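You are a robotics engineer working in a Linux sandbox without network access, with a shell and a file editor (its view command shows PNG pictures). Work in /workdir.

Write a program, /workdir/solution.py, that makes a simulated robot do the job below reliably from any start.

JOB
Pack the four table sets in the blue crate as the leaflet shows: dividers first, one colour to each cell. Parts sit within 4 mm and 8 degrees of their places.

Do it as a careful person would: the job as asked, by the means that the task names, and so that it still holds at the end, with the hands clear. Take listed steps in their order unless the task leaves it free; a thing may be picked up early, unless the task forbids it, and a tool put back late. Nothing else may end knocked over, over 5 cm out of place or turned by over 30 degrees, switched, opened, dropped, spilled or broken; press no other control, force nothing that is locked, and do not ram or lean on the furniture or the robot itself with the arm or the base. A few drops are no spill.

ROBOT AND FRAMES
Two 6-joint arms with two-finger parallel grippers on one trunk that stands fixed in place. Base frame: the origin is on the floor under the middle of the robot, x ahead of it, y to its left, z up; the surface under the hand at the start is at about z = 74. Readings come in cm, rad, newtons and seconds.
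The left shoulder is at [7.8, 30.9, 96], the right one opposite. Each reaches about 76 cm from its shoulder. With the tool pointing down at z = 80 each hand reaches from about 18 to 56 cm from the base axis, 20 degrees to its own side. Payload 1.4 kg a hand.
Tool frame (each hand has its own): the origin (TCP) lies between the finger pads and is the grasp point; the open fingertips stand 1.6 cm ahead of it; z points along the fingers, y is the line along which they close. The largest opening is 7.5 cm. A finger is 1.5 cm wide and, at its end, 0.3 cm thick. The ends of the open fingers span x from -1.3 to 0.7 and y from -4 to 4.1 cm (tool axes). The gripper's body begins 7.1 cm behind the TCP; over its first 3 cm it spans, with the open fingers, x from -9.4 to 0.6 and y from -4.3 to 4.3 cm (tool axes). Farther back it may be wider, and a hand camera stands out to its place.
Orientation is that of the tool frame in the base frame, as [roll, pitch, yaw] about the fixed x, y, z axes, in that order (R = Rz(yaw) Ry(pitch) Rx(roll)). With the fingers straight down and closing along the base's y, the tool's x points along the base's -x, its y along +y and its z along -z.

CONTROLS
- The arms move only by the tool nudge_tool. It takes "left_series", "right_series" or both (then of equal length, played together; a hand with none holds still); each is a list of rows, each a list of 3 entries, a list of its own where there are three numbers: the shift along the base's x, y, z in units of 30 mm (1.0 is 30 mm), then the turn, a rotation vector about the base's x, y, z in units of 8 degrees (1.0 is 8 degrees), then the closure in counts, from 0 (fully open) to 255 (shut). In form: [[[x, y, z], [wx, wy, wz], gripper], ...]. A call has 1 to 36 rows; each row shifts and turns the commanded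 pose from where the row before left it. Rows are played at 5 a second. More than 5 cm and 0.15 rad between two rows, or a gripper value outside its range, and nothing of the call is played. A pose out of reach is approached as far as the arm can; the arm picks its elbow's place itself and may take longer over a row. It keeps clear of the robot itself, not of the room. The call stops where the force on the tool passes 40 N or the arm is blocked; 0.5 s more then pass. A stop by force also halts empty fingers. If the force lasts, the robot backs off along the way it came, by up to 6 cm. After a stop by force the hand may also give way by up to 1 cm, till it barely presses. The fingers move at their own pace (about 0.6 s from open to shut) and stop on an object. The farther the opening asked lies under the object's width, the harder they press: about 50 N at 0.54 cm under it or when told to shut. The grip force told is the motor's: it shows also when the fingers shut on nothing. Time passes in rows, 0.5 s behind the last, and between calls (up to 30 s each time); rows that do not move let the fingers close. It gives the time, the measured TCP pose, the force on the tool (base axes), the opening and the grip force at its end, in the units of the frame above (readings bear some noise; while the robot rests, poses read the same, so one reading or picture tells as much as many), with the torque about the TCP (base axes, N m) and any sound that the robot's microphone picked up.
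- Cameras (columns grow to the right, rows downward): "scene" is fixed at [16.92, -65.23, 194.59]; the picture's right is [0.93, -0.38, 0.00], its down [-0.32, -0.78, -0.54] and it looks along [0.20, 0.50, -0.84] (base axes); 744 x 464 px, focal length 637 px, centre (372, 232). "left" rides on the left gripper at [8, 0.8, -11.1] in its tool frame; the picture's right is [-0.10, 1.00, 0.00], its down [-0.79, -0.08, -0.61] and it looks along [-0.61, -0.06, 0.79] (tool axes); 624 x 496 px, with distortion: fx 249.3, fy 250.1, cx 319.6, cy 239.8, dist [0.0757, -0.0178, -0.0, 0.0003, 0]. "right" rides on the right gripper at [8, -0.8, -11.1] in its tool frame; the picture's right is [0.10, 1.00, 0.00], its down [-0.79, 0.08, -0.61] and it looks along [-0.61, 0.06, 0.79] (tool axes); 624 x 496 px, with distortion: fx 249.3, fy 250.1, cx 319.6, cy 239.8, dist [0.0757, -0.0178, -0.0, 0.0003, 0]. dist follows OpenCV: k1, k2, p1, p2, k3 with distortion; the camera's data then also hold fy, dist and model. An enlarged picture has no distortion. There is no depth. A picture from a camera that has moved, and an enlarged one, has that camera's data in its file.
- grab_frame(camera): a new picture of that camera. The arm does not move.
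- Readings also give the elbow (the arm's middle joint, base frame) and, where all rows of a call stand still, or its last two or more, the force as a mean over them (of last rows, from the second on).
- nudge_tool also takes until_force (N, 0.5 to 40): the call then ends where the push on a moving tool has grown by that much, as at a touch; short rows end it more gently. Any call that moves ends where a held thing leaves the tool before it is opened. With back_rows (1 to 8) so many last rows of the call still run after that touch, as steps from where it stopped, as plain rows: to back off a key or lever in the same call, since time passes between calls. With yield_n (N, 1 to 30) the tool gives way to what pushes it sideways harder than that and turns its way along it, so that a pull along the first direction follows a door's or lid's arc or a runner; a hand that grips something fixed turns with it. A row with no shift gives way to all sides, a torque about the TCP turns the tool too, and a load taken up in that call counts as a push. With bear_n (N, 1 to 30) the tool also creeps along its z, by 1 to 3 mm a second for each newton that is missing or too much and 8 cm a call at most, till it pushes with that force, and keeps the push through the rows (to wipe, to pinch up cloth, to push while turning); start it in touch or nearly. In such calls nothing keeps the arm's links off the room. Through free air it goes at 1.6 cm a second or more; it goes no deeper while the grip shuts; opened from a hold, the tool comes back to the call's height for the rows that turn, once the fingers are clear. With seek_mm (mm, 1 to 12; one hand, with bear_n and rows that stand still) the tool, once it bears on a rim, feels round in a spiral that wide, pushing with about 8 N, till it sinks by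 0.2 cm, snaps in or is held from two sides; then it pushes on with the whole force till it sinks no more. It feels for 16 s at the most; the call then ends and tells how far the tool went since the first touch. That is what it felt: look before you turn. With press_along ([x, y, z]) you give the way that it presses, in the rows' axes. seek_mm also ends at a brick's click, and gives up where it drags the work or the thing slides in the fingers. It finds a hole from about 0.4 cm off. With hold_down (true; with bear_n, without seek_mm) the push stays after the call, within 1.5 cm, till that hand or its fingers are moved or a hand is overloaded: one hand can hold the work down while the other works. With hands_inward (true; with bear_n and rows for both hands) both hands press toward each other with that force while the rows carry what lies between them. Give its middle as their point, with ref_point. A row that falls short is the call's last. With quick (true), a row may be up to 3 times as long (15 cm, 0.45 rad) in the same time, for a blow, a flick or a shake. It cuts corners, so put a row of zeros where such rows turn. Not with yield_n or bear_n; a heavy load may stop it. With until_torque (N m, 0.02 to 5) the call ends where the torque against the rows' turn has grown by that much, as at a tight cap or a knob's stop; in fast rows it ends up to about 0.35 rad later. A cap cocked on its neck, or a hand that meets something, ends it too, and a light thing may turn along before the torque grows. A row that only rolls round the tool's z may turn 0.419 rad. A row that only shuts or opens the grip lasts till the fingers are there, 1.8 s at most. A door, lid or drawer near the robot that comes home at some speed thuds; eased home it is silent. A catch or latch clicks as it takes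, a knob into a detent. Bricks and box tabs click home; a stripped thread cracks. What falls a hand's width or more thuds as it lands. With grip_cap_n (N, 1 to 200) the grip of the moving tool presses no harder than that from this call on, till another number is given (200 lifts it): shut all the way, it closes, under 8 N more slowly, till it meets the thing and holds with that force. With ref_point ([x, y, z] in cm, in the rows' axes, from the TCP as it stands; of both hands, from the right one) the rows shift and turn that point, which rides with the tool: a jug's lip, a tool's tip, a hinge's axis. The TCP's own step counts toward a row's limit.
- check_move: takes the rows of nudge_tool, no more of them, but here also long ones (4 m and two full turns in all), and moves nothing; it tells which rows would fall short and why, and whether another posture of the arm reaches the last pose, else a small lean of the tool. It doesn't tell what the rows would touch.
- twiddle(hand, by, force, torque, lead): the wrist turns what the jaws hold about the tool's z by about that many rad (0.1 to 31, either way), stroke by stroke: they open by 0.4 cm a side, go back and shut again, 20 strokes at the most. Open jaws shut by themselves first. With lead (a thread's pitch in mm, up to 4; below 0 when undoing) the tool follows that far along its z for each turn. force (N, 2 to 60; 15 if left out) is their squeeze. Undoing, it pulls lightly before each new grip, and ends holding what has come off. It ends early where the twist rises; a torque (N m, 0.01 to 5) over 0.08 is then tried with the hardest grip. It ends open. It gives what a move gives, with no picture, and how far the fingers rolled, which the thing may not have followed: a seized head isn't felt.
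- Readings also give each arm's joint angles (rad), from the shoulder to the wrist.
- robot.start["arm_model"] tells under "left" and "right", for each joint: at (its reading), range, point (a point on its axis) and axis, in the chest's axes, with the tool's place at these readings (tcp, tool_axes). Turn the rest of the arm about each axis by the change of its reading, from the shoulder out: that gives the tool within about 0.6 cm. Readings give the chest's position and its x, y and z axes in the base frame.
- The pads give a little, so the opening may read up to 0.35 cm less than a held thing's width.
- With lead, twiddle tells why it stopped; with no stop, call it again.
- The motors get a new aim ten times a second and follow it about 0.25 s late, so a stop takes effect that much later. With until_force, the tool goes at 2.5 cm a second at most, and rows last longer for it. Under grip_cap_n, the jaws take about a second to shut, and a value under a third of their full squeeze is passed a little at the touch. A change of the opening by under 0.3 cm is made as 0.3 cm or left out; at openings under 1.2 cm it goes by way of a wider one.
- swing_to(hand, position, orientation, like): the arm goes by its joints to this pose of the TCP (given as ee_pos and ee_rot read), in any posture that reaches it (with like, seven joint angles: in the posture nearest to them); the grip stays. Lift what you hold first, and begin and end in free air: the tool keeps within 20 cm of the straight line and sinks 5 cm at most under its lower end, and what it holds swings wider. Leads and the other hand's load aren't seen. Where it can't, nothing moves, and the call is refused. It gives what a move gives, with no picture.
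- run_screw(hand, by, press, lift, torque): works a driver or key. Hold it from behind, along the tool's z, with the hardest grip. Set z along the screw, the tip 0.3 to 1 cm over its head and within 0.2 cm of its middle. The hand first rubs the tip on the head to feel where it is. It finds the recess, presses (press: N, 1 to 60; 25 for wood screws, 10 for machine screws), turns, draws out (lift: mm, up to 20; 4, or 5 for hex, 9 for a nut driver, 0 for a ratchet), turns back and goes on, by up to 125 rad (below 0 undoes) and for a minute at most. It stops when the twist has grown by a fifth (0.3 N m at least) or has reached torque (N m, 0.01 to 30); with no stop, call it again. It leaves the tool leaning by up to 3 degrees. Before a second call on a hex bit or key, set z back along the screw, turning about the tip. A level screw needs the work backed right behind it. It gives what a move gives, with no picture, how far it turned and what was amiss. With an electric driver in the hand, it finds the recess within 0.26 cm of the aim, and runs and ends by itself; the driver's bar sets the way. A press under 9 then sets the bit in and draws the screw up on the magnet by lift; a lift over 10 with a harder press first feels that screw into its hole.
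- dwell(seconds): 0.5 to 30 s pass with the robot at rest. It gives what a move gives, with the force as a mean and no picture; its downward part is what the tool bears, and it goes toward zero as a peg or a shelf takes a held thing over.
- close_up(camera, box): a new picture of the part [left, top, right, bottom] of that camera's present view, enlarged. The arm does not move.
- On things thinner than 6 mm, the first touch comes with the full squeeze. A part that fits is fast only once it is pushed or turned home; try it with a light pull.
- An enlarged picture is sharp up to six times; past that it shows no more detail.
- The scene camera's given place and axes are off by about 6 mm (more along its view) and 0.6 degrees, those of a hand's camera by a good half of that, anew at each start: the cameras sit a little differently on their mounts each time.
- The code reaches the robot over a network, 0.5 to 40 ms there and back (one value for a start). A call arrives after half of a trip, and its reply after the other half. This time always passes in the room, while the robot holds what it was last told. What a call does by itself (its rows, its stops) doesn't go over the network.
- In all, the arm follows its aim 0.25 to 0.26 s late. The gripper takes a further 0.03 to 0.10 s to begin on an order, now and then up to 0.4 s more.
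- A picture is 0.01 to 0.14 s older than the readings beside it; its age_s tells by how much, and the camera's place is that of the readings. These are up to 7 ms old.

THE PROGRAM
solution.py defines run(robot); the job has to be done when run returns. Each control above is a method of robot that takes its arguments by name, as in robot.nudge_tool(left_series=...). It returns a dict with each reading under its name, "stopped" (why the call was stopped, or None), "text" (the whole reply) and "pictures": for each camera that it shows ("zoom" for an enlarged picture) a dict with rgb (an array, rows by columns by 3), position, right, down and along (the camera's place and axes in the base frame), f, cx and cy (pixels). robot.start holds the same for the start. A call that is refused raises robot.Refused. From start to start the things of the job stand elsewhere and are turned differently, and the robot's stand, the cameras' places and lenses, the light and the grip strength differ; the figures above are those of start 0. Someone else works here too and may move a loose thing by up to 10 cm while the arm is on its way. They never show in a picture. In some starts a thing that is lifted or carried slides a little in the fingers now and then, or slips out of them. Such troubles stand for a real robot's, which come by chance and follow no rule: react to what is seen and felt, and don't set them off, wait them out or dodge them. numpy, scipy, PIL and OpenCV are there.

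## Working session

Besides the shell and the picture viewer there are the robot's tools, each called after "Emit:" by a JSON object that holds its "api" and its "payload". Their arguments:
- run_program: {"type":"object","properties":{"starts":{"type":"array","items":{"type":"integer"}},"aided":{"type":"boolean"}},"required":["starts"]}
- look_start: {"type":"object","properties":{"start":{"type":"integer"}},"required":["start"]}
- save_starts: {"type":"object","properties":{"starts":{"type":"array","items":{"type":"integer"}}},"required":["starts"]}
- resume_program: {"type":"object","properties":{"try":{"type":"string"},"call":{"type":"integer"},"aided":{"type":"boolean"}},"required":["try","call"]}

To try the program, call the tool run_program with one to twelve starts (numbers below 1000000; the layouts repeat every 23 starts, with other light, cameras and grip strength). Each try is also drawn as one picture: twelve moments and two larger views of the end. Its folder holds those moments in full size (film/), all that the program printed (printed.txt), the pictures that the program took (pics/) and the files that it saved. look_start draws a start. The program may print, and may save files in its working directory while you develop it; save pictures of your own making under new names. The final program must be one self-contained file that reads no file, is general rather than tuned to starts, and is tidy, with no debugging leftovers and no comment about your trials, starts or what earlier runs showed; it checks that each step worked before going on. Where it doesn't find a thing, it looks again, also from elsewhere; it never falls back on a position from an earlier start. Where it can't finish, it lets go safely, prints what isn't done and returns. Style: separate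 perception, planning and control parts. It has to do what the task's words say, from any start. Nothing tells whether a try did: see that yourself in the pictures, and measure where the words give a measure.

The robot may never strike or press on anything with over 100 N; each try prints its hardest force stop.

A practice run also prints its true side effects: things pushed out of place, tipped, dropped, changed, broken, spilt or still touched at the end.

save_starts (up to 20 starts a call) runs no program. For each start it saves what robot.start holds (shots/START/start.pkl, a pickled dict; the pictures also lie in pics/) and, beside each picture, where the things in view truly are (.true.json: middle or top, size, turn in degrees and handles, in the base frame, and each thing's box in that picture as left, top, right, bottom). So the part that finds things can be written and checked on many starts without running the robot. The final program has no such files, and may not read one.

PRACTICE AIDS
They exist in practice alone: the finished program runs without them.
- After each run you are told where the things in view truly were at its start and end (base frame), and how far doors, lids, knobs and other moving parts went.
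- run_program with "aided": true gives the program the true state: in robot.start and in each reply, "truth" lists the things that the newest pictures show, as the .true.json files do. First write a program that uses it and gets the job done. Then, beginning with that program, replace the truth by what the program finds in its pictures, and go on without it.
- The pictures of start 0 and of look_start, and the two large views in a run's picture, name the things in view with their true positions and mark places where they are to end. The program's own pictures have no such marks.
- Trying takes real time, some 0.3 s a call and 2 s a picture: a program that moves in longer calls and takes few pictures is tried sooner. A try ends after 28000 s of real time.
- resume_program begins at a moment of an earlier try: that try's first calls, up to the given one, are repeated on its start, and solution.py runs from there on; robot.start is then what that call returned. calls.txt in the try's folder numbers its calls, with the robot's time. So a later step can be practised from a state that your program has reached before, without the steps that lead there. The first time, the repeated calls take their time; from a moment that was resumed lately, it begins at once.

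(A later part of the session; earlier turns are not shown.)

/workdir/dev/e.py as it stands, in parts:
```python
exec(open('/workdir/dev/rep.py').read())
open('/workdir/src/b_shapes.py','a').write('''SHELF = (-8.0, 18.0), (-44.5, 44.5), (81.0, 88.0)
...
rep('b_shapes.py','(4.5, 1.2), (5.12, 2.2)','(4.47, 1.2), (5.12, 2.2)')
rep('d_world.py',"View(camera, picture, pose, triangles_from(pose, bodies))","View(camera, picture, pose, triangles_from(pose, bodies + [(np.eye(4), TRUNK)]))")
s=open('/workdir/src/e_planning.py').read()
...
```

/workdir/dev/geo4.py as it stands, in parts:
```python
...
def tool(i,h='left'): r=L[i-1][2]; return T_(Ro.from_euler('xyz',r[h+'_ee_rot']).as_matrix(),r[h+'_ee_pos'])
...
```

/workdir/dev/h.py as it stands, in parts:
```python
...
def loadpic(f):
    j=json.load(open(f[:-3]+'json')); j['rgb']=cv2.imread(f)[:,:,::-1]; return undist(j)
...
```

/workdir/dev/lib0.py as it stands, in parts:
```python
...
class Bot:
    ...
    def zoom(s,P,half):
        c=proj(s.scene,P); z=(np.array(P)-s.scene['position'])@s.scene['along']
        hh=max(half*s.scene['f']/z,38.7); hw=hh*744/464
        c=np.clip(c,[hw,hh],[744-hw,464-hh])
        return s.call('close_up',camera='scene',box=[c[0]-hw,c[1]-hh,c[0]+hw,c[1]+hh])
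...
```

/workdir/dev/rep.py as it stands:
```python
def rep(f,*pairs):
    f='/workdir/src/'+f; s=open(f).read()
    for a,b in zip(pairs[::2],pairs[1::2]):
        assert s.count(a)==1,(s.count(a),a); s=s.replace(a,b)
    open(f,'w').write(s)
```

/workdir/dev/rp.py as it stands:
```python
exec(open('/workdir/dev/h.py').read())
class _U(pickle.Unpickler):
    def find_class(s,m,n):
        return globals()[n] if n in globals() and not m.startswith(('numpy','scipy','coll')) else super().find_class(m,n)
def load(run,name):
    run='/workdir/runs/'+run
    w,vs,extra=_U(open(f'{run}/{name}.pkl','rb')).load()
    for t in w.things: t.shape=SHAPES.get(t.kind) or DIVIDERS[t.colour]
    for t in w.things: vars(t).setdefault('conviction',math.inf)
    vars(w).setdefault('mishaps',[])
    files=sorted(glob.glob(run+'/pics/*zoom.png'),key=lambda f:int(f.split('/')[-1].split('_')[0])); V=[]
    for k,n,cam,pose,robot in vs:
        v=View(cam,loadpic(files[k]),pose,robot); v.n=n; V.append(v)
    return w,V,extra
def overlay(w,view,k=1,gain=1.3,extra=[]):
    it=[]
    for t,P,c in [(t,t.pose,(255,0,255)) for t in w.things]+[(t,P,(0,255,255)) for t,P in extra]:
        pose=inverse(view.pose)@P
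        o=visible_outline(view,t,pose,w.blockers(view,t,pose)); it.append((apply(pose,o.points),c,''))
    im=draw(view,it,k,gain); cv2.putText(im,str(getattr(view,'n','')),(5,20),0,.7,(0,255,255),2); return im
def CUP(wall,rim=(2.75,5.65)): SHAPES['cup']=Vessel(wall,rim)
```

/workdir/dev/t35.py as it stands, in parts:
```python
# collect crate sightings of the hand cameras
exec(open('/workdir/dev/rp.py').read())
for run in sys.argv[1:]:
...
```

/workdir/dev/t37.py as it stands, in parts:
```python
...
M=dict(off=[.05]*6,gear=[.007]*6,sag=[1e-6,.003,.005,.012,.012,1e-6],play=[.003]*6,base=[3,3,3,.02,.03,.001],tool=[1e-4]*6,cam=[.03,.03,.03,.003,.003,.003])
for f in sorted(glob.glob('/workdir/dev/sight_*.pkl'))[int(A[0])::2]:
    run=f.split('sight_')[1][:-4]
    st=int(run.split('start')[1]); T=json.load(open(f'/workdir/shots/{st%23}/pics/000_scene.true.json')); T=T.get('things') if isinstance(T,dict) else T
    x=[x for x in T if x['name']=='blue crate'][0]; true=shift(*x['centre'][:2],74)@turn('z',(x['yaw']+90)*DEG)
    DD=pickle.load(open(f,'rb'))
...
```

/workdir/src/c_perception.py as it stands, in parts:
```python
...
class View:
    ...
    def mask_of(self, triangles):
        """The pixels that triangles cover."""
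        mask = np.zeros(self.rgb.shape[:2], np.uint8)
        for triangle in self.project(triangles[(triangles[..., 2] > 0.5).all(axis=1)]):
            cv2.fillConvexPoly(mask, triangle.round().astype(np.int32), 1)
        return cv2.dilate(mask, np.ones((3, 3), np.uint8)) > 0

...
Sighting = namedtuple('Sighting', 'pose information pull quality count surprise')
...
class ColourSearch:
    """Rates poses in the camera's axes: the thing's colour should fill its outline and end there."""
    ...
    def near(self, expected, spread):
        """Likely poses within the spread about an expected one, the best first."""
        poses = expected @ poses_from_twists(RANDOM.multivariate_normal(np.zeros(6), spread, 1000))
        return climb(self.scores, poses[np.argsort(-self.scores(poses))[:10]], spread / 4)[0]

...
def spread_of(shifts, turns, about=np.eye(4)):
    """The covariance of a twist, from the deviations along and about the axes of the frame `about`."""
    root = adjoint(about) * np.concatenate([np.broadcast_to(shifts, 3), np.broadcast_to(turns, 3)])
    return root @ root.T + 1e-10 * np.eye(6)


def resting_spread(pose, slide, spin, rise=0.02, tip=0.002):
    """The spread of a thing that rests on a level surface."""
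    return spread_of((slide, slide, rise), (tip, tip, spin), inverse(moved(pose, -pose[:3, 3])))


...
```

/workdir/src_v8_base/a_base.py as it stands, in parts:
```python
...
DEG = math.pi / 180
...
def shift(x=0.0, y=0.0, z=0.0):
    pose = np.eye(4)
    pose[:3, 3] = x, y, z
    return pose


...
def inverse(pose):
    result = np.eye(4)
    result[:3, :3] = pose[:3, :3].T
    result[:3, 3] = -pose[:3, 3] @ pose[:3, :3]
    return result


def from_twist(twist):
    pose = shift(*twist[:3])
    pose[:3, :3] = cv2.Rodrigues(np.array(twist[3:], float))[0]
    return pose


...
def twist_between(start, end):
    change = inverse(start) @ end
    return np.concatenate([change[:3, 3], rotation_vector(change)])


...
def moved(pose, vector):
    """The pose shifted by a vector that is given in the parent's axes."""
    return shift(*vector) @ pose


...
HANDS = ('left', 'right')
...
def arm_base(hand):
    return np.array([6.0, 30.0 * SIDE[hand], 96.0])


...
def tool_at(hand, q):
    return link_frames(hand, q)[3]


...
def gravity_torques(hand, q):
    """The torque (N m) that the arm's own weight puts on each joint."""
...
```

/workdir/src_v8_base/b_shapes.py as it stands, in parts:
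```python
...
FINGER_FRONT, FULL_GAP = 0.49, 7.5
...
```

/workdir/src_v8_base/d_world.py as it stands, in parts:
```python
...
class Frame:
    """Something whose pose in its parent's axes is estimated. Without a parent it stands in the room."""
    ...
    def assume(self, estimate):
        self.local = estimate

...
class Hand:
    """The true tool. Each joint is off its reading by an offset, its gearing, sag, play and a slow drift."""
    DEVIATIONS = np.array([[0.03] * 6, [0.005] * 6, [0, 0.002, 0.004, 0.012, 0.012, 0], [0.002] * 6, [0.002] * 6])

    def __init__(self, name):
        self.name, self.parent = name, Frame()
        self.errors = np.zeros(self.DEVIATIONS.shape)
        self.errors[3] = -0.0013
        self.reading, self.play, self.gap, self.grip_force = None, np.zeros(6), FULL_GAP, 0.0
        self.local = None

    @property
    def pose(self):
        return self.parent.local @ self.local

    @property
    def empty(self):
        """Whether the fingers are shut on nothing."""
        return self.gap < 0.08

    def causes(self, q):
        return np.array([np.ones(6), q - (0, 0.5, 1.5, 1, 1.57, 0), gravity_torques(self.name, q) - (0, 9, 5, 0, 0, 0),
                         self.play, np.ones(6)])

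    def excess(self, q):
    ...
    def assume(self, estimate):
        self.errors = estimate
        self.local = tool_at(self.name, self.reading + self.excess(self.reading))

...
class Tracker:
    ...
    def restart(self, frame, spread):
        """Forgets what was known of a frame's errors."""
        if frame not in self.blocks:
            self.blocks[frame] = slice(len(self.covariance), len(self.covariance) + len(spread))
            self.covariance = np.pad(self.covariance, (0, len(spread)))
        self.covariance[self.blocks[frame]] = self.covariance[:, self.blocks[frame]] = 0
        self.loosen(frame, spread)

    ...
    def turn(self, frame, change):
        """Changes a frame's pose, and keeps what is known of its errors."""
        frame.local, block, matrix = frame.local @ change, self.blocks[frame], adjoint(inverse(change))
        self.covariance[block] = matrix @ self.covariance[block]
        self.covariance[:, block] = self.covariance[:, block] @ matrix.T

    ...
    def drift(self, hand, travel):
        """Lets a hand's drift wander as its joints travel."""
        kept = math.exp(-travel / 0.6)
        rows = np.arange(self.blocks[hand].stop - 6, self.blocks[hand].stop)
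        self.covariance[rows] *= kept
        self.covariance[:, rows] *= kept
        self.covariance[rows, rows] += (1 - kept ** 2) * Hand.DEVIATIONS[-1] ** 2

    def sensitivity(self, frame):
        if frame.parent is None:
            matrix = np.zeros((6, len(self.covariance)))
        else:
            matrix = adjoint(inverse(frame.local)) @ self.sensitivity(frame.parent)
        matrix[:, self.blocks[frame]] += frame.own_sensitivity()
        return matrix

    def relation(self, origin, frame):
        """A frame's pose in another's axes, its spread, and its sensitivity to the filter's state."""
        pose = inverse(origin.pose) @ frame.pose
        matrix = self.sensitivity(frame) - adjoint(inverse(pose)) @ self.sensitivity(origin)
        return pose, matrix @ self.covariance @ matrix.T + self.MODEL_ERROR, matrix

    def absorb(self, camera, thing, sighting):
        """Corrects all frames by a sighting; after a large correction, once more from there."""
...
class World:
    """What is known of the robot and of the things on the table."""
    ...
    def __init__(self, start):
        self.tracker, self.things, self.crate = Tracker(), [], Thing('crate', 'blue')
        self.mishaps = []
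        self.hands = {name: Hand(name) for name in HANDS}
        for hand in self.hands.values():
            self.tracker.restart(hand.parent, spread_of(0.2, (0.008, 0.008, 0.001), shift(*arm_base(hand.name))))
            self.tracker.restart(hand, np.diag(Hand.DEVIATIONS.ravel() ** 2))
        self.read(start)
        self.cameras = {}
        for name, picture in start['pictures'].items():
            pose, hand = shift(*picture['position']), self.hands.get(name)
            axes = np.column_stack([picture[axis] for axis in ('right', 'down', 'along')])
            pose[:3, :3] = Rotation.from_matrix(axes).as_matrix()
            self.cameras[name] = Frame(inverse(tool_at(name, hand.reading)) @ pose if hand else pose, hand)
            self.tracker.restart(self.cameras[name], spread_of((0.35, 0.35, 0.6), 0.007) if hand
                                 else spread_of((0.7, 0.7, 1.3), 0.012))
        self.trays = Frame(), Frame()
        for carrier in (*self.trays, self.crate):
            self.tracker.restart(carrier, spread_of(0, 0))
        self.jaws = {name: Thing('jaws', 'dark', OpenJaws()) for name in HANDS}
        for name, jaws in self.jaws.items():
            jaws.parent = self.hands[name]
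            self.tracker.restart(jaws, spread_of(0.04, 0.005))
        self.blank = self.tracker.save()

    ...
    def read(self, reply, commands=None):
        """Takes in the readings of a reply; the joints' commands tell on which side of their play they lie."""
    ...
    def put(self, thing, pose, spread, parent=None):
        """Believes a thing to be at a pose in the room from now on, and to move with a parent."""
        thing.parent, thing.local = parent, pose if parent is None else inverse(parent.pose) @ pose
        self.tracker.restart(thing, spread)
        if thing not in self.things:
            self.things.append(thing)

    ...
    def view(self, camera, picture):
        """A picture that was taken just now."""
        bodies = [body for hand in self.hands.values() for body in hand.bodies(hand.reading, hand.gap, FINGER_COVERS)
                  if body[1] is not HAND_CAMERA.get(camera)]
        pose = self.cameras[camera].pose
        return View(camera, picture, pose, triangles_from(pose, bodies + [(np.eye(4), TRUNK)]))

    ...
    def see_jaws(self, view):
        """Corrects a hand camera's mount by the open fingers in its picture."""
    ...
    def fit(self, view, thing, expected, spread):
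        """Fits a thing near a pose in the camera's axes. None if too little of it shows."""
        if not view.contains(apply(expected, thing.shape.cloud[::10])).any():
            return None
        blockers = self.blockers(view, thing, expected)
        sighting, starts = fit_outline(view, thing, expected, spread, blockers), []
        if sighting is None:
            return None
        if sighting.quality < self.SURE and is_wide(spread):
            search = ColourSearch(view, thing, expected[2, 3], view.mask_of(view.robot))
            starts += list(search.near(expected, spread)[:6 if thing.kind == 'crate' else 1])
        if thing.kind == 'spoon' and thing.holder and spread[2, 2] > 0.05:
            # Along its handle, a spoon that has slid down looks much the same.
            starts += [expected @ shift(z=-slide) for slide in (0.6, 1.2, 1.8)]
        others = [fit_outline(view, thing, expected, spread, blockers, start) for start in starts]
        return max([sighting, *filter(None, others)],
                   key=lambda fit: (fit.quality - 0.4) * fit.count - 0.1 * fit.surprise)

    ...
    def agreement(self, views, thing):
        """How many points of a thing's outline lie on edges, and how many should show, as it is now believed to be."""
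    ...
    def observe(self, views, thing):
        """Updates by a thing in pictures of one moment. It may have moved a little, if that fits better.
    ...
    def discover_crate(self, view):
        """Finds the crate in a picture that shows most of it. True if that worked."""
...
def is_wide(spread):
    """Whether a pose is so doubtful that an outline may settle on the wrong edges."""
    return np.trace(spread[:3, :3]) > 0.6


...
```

```bash
cd /workdir && cat dev/h.py | head -30; cat > dev/t39.py <<'E'
# EKF replay on recorded crate sightings: how far the TCP estimate jumps at each look
exec(open('/workdir/dev/rp.py').read())
import json
start=pickle.load(open('/workdir/shots/149/start.pkl','rb')); rng=np.random.default_rng(0); J={}; SU={}
for f in sorted(glob.glob('/workdir/dev/sight_*.pkl')):
    st=int(f.split('start')[1][:-4]); T=json.load(open(f'/workdir/shots/{st%23}/pics/000_scene.true.json')); T=T.get('things') if isinstance(T,dict) else T
    x=[x for x in T if x['name']=='blue crate'][0]; true=shift(*x['centre'][:2],74)@turn('z',(x['yaw']+90)*DEG)
    D=pickle.load(open(f,'rb')); w=World(start); p=true@from_twist(rng.normal(0,1,6)*(1.2,1.2,0,0,0,.01)); w.put(w.crate,p,resting_spread(p,1.8,.012,.05)); cnt=Counter()
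    for k in HANDS: w.cameras[k].local=[d for d in D if d['hand']==k][-1]['cam']; w.tracker.restart(w.cameras[k],spread_of(.06,.005))
    for d in D:
        h=w.hands[d['hand']]; w.tracker.drift(h,np.linalg.norm(d['q']-h.reading)); h.reading,h.play=d['q'],d['play']; h.assume(h.errors)
        a=inverse(w.crate.pose)@h.pose; e,S,_=w.tracker.relation(w.cameras[h.name],w.crate)
        w.tracker.absorb(w.cameras[h.name],w.crate,Sighting(d['pose'],d['info'],d['pull'],1,100,0)); b=inverse(w.crate.pose)@h.pose
        t=twist_between(e,inverse(w.cameras[h.name].pose)@w.crate.pose)
        i=cnt[h.name]; cnt[h.name]+=1; key=next(k for k in (1,2,3,7,15,30,999) if i<k)
        J.setdefault(key,[]).append(np.linalg.norm((a-b)[:3,3])*10); SU.setdefault(key,[]).append(t@np.linalg.solve(S,t))
    print(st,(twist_between(true,w.crate.pose)*[1,1,1,57,57,57]).round(1)[[0,1,5]],end=' ')
print()
for k in J: print(k,'jump rms %.2f max %.1f surprise mean %.1f max %.0f'%(np.sqrt(np.mean(np.square(J[k]))),max(J[k]),np.mean(SU[k]),max(SU[k])))
E
python3 dev/t39.py; python3 - <<'E'
exec(open('/workdir/dev/rep.py').read())
rep('d_world.py', '''    """The true tool. Each joint is off its reading by an offset, its gearing, sag, play and a slow drift."""
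    DEVIATIONS = np.array([[0.03] * 6, [0.005] * 6, [0, 0.002, 0.004, 0.012, 0.012, 0], [0.002] * 6, [0.002] * 6])

    def __init__(self, name):
        self.name, self.parent = name, Frame()
        self.errors = np.zeros(self.DEVIATIONS.shape)
        self.errors[3] = -0.0013
        self.reading, self.play, self.gap, self.grip_force = None, np.zeros(6), FULL_GAP, 0.0
        self.local = None
''', '''    """The true tool. Each joint is off its reading by an offset, its gearing, sag, play and a slow drift.

    The arm's footing, its parent, is off so that the TCP reads right in the middle posture."""
    USUAL = np.array([[0, 10, 0, 0, 0, 0], [0] * 6, [0, 1.2, 0, 5, 5, 0], [-2.5, -1.3, -0.5, -0.5, -1, -1], [0] * 6]) / 1000
    DEVIATIONS = np.array([[10, 15, 15, 60, 30, 50], [5] * 6, [0, 2, 3, 8, 15, 0], [1] * 6, [2] * 6]) / 1000
    MIDDLE = np.array([0, 0.5, 1.6, 1.05, 1.57, 0])

    def __init__(self, name):
        self.name, self.errors, self.local = name, None, None
        self.reading, self.play, self.gap, self.grip_force = self.MIDDLE, np.zeros(6), FULL_GAP, 0.0
        self.assume(self.USUAL)
        lean = turn('y', -1 * DEG)
        self.parent = Frame(moved(lean, (tool_at(name, self.MIDDLE) - lean @ self.local)[:3, 3]))
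''', '''        return np.array([np.ones(6), q - (0, 0.5, 1.5, 1, 1.57, 0), gravity_torques(self.name, q) - (0, 9, 5, 0, 0, 0),
                         self.play, np.ones(6)])
''', '''        torques = gravity_torques(self.name, q) - (0, 9, 5, 0, 0, 0)
        return np.array([np.ones(6), q - self.MIDDLE, torques, self.play, np.ones(6)])
''', '''    def relation(self, origin, frame):
''', '''    def pin(self, frame, doubt):
        """Takes in that a frame's origin is where it is believed to be, give or take some doubt."""
        matrix = self.sensitivity(frame)[:3]
        lever = self.covariance @ matrix.T
        self.covariance -= lever @ np.linalg.solve(matrix @ lever + doubt ** 2 * np.eye(3), lever.T)

    def relation(self, origin, frame):
''', '''            self.tracker.restart(hand.parent, spread_of(0.2, (0.008, 0.008, 0.001), shift(*arm_base(hand.name))))
            self.tracker.restart(hand, np.diag(Hand.DEVIATIONS.ravel() ** 2))
''', '''            self.tracker.restart(hand.parent, spread_of(10.0, (0.005, 0.008, 0.001)))
            self.tracker.restart(hand, np.diag(Hand.DEVIATIONS.ravel() ** 2))
            self.tracker.pin(hand, 0.2)
''')
E
sh dev/build.sh; python3 dev/t39.py
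```

```text
import sys,glob,json,pickle,time,os
os.environ['OMP_NUM_THREADS']='1';os.environ['OPENBLAS_NUM_THREADS']='1'
for _f in sorted(glob.glob('/workdir/'+os.environ.get('SRC','src')+'/[a-y]_*.py')): exec(compile(open(_f).read(),_f,'exec'))
np.set_printoptions(precision=2,suppress=True,linewidth=170)
def undist(p):
    p=dict(p)
    if p.get('dist') is not None:
        K=np.array([[p['f'],0,p['cx']],[0,p['fy'],p['cy']],[0,0,1]]);K2=K.copy();K2[1,1]=p['f']
        p['rgb']=cv2.undistort(np.ascontiguousarray(p['rgb']),K,np.array(p['dist']),None,K2)
    return p
def loadpic(f):
    j=json.load(open(f[:-3]+'json')); j['rgb']=cv2.imread(f)[:,:,::-1]; return undist(j)
def draw(view,items,k=2,gain=1.3):
    im=cv2.resize(np.clip(view.rgb[:,:,::-1]*gain,0,255).astype(np.uint8),None,fx=k,fy=k,interpolation=cv2.INTER_CUBIC)
    for pts,col,txt in items:
        u=(view.project(pts)+.5)*k-.5
        for p in u: cv2.circle(im,(int(p[0]*16),int(p[1]*16)),14,col,-1,cv2.LINE_AA,4)
        if txt and len(u): cv2.putText(im,txt,tuple(u.mean(0).astype(int)),0,.45,(0,255,255),1)
    return im
def overlay(w,view,k=2,txt={},gain=1.3):
    it=[]
    for t in w.things:
        pose=inverse(w.cameras[view.camera].pose)@t.pose
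        o=visible_outline(view,t,pose,w.blockers(view.camera,t,pose)); it.append((apply(pose,o.points),(255,0,255),txt.get(t,'')))
    return draw(view,it,k,gain)
def sheet(ims,nc,out='/workdir/dev/a.png'):
    H=max(i.shape[0] for i in ims);W=max(i.shape[1] for i in ims)
    ims=[np.pad(i,((0,H-i.shape[0]),(0,W-i.shape[1]),(0,0))) for i in ims]
    while len(ims)%nc: ims.append(ims[0]*0)
    cv2.imwrite(out,np.vstack([np.hstack(ims[i:i+nc]) for i in range(0,len(ims),nc)]))
54 [-1.2 -0.5 -0.8] 56 [ 0.2 -0.1 -0. ] 66 [ 0.8 -1.9 -2.2] 73 [ 0.1 -0.1 -0.1] 83 [-1.8  0.4  0.3] 47 [-1.1 -0.   0.4] 62 [1.2 0.1 0.3] 96 [0.2 0.1 0.2] 106 [-1.8  0.3  0.1] 123 [-1.2 -0.3 -0.5] 145 [-0.6 -0.3 -0.1] 149 [-1.7  2.9  3.7] 156 [-0.5  1.8  3.2] 159 [-0.3 -0.4 -0.5] 
1 jump rms 18.22 max 35.8 surprise mean 7.0 max 26
2 jump rms 8.24 max 19.2 surprise mean 9.8 max 47
3 jump rms 8.02 max 24.5 surprise mean 12.1 max 52
7 jump rms 5.04 max 16.3 surprise mean 8.0 max 64
15 jump rms 1.88 max 9.5 surprise mean 3.9 max 36
30 jump rms 1.52 max 8.0 surprise mean 3.4 max 53
999 jump rms 1.18 max 5.8 surprise mean 2.8 max 29
2673 solution.py
54 [ 0.1  0.  -0.1] 56 [ 0.1 -0.  -0.2] 66 [ 0.   0.  -0.1] 73 [ 0.1 -0.1 -0.1] 83 [ 0.1 -0.   0.1] 47 [ 0.   0.  -0.1] 62 [-0.   0.1  0.3] 96 [ 0.1 -0.1 -0.1] 106 [0.1 0.1 0.1] 123 [-0.   0.   0.1] 145 [ 0.1 -0.1 -0. ] 149 [ 0.  -0.   0.2] 156 [ 0.  -0.   0.4] 159 [0.1 0.  0. ] 
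1 jump rms 16.65 max 33.3 surprise mean 5.8 max 21
2 jump rms 5.58 max 12.5 surprise mean 7.3 max 25
3 jump rms 5.27 max 16.0 surprise mean 8.6 max 23
7 jump rms 3.69 max 18.3 surprise mean 6.5 max 50
15 jump rms 1.66 max 7.0 surprise mean 3.7 max 25
30 jump rms 1.46 max 8.8 surprise mean 3.3 max 63
999 jump rms 1.17 max 5.8 surprise mean 2.8 max 30
```

Emit:
{"api": "save_starts", "payload": {"starts": [47,50,54,56,62,66,73,83,96,106,123,145,156,159]}}

```text
shots/47: start.pkl, pics/000_scene.true.json, pics/000_right.true.json, pics/000_left.true.json
shots/50: start.pkl, pics/000_scene.true.json, pics/000_right.true.json, pics/000_left.true.json
shots/54: start.pkl, pics/000_scene.true.json, pics/000_right.true.json, pics/000_left.true.json
shots/56: start.pkl, pics/000_scene.true.json, pics/000_right.true.json, pics/000_left.true.json
shots/62: start.pkl, pics/000_scene.true.json, pics/000_right.true.json, pics/000_left.true.json
shots/66: start.pkl, pics/000_scene.true.json, pics/000_right.true.json, pics/000_left.true.json
shots/73: start.pkl, pics/000_scene.true.json, pics/000_right.true.json, pics/000_left.true.json
shots/83: start.pkl, pics/000_scene.true.json, pics/000_right.true.json, pics/000_left.true.json
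shots/96: start.pkl, pics/000_scene.true.json, pics/000_right.true.json, pics/000_left.true.json
shots/106: start.pkl, pics/000_scene.true.json, pics/000_right.true.json, pics/000_left.true.json
shots/123: start.pkl, pics/000_scene.true.json, pics/000_right.true.json, pics/000_left.true.json
shots/145: start.pkl, pics/000_scene.true.json, pics/000_right.true.json, pics/000_left.true.json
shots/156: start.pkl, pics/000_scene.true.json, pics/000_right.true.json, pics/000_left.true.json
shots/159: start.pkl, pics/000_scene.true.json, pics/000_right.true.json, pics/000_left.true.json
```

```bash
cd /workdir && python3 - <<'E'
exec(open('/workdir/dev/rep.py').read())
rep('d_world.py', '''        if sighting.quality < self.SURE and is_wide(spread):
            search = ColourSearch(view, thing, expected[2, 3], view.mask_of(view.robot))
            starts += list(search.near(expected, spread)[:6 if thing.kind == 'crate' else 1])
''', '''        if is_wide(spread) and (sighting.quality < self.SURE or thing is self.crate):
            search = ColourSearch(view, thing, expected[2, 3], view.mask_of(view.robot))
            starts += list(search.near(expected, spread)[:10 if thing is self.crate else 1])
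''')
E
sh dev/build.sh; cat > dev/t40.py <<'E'
# replay the calibration phase with a fresh world
exec(open('/workdir/dev/rp.py').read())
for run in sorted(glob.glob('/workdir/runs/02[0-9]*'))[int(sys.argv[1])::2]:
    run=run.split('/')[-1]; st=int(run.split('start')[1])
    ws=sorted(glob.glob(f'/workdir/runs/{run}/w*.pkl'),key=lambda f:int(f.split('/w')[-1][:-4]))
    if len(ws)<20: continue
    T=json.load(open(f'/workdir/shots/{st%23}/pics/000_scene.true.json')); T=T.get('things') if isinstance(T,dict) else T
    x=[x for x in T if x['name']=='blue crate'][0]; true=shift(*x['centre'][:2],74)@turn('z',(x['yaw']+90)*DEG)
    w=World(pickle.load(open(f'/workdir/shots/{st}/start.pkl','rb'))); t0=time.time()
    files=sorted(glob.glob(f'/workdir/runs/{run}/pics/*zoom.png'),key=lambda f:int(f.split('/')[-1].split('_')[0]))
    for k,f in zip(HANDS,files): w.see_jaws(w.view(k,loadpic(f)))
    out=''; known=False
    for f in ws[:19]:
        o,vs,_=_U(open(f,'rb')).load(); k,n,cam,_,_=vs[0]
        for nm,h in w.hands.items():
            g=o.hands[nm]; w.tracker.drift(h,np.linalg.norm(g.reading-h.reading)); h.reading,h.play,h.gap=g.reading,g.play,g.gap; h.assume(h.errors)
        v=w.view(cam,loadpic(files[k]))
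        if not known: known=w.discover_crate(v); out+=f' D{cam[0]}{int(bool(known))}'; continue
        w.observe([v],w.crate); m,s=w.agreement([v],w.crate); out+=' %s%s'%(cam[0],'%d'%(100*m/s) if s else '-')
        if cam!='scene': w.see_jaws(v)
    print(st,out,(twist_between(true,w.crate.pose)*[1,1,1,57,57,57]).round(1)[[0,1,5]],'%.0fs'%(time.time()-t0))
E
(python3 dev/t40.py 0 > /tmp/a.txt & python3 dev/t40.py 1 > /tmp/b.txt; wait; cat /tmp/a.txt /tmp/b.txt)
```

```text
2673 solution.py
16  Dl1 l99 l94 l91 s100 l98 l100 l95 l- s100 s98 r88 r- r- r- s100 r90 r100 r- [0.4 0.2 0.2] 3s
50  Dl1 l96 l98 l93 s98 l97 l100 l98 l- s100 s97 r100 r- r- r- s97 r77 r92 r93 [ 0.1  0.1 -0.7] 2s
56  Dl1 l100 l100 l98 s100 l95 l91 l100 l92 s100 r98 r91 r99 s98 r98 r97 r- r100 s- [ 0.1  0.  -0.2] 2s
73  Dl1 l97 l89 l99 s99 l97 l96 l- l92 s97 s100 r98 r- r- r- s100 r95 r96 r- [ 0.3  0.1 -0.2] 2s
106  Dl0 Dl0 Dl0 Dl0 Ds1 l100 l93 l97 l100 s- r99 r99 r99 s99 r100 r100 r98 r95 s100 [ 0.1 -0.  -0.1] 6s
62  Dl1 l92 l100 l96 s98 l97 l97 l100 l- s97 s100 r99 r- r- r- s97 r89 r56 r88 [ 0.1 -0.2  0.5] 2s
106  Ds1 l90 l95 l97 s99 l95 l100 l92 l95 s100 r95 r98 r98 s100 r90 r100 r100 r100 s100 [0.3 0.2 0.1] 2s
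145  Ds1 l100 l90 l100 s100 l89 l90 l97 l96 s100 r98 r99 r96 s100 r94 r- r- r- s100 [0.2 0.1 0.3] 2s
156  Ds1 l99 l100 l96 s100 l100 l- l- l- s100 r97 r99 r89 s99 r96 r- r- r- s100 [ 0.5 -0.1  0. ] 2s
3  Dl1 l88 l84 l86 s0 l97 l90 l59 l100 s0 r98 r95 r99 s100 r100 r- r- r- s100 [ 0.1 -0.  -0.2] 3s
54  Dl0 Dl0 Dl1 l98 s99 l100 l100 l97 l- s98 r100 r98 r89 s98 r100 r- r- r88 s100 [ 0.4 -0.  -0.4] 3s
66  Dl1 l97 l85 l98 s100 l100 l100 l96 l- s100 s98 r98 r- r- r- s98 r- r88 r- [ 0.1 -0.   0.6] 2s
83  Dl0 Dl0 Dl0 Dl0 Ds1 l91 l91 l100 l100 s- r97 r96 r99 s100 r98 r- r- r79 s100 [ 0.  -0.1  0.1] 5s
47  Dl0 Dl1 l98 l94 s100 l95 l92 l- l- s100 s100 r100 r100 r100 r95 s100 r89 r73 r81 [ 0.1 -0.1  0. ] 4s
96  Dl1 l95 l92 l98 s95 l96 l95 l98 l100 s98 s100 r100 r- r- r100 s100 r94 r80 r85 [ 0.1 -0.4  0.3] 3s
123  Ds1 l94 l86 l97 s99 l100 l- l- l100 s100 r98 r99 r98 s100 r100 r- r- r100 s100 [0.1 0.1 0.1] 2s
149  Ds1 l88 l88 l99 s99 l95 l96 l100 l93 s100 r98 r96 r85 s100 s100 l81 l86 l90 s100 [ 0.2 -0.   0.1] 2s
159  Ds1 l99 l96 l94 s100 l97 l95 l98 l- s- r98 r97 r96 s100 r98 r92 r83 r- s98 [0.3 0.1 0.3] 2s
```

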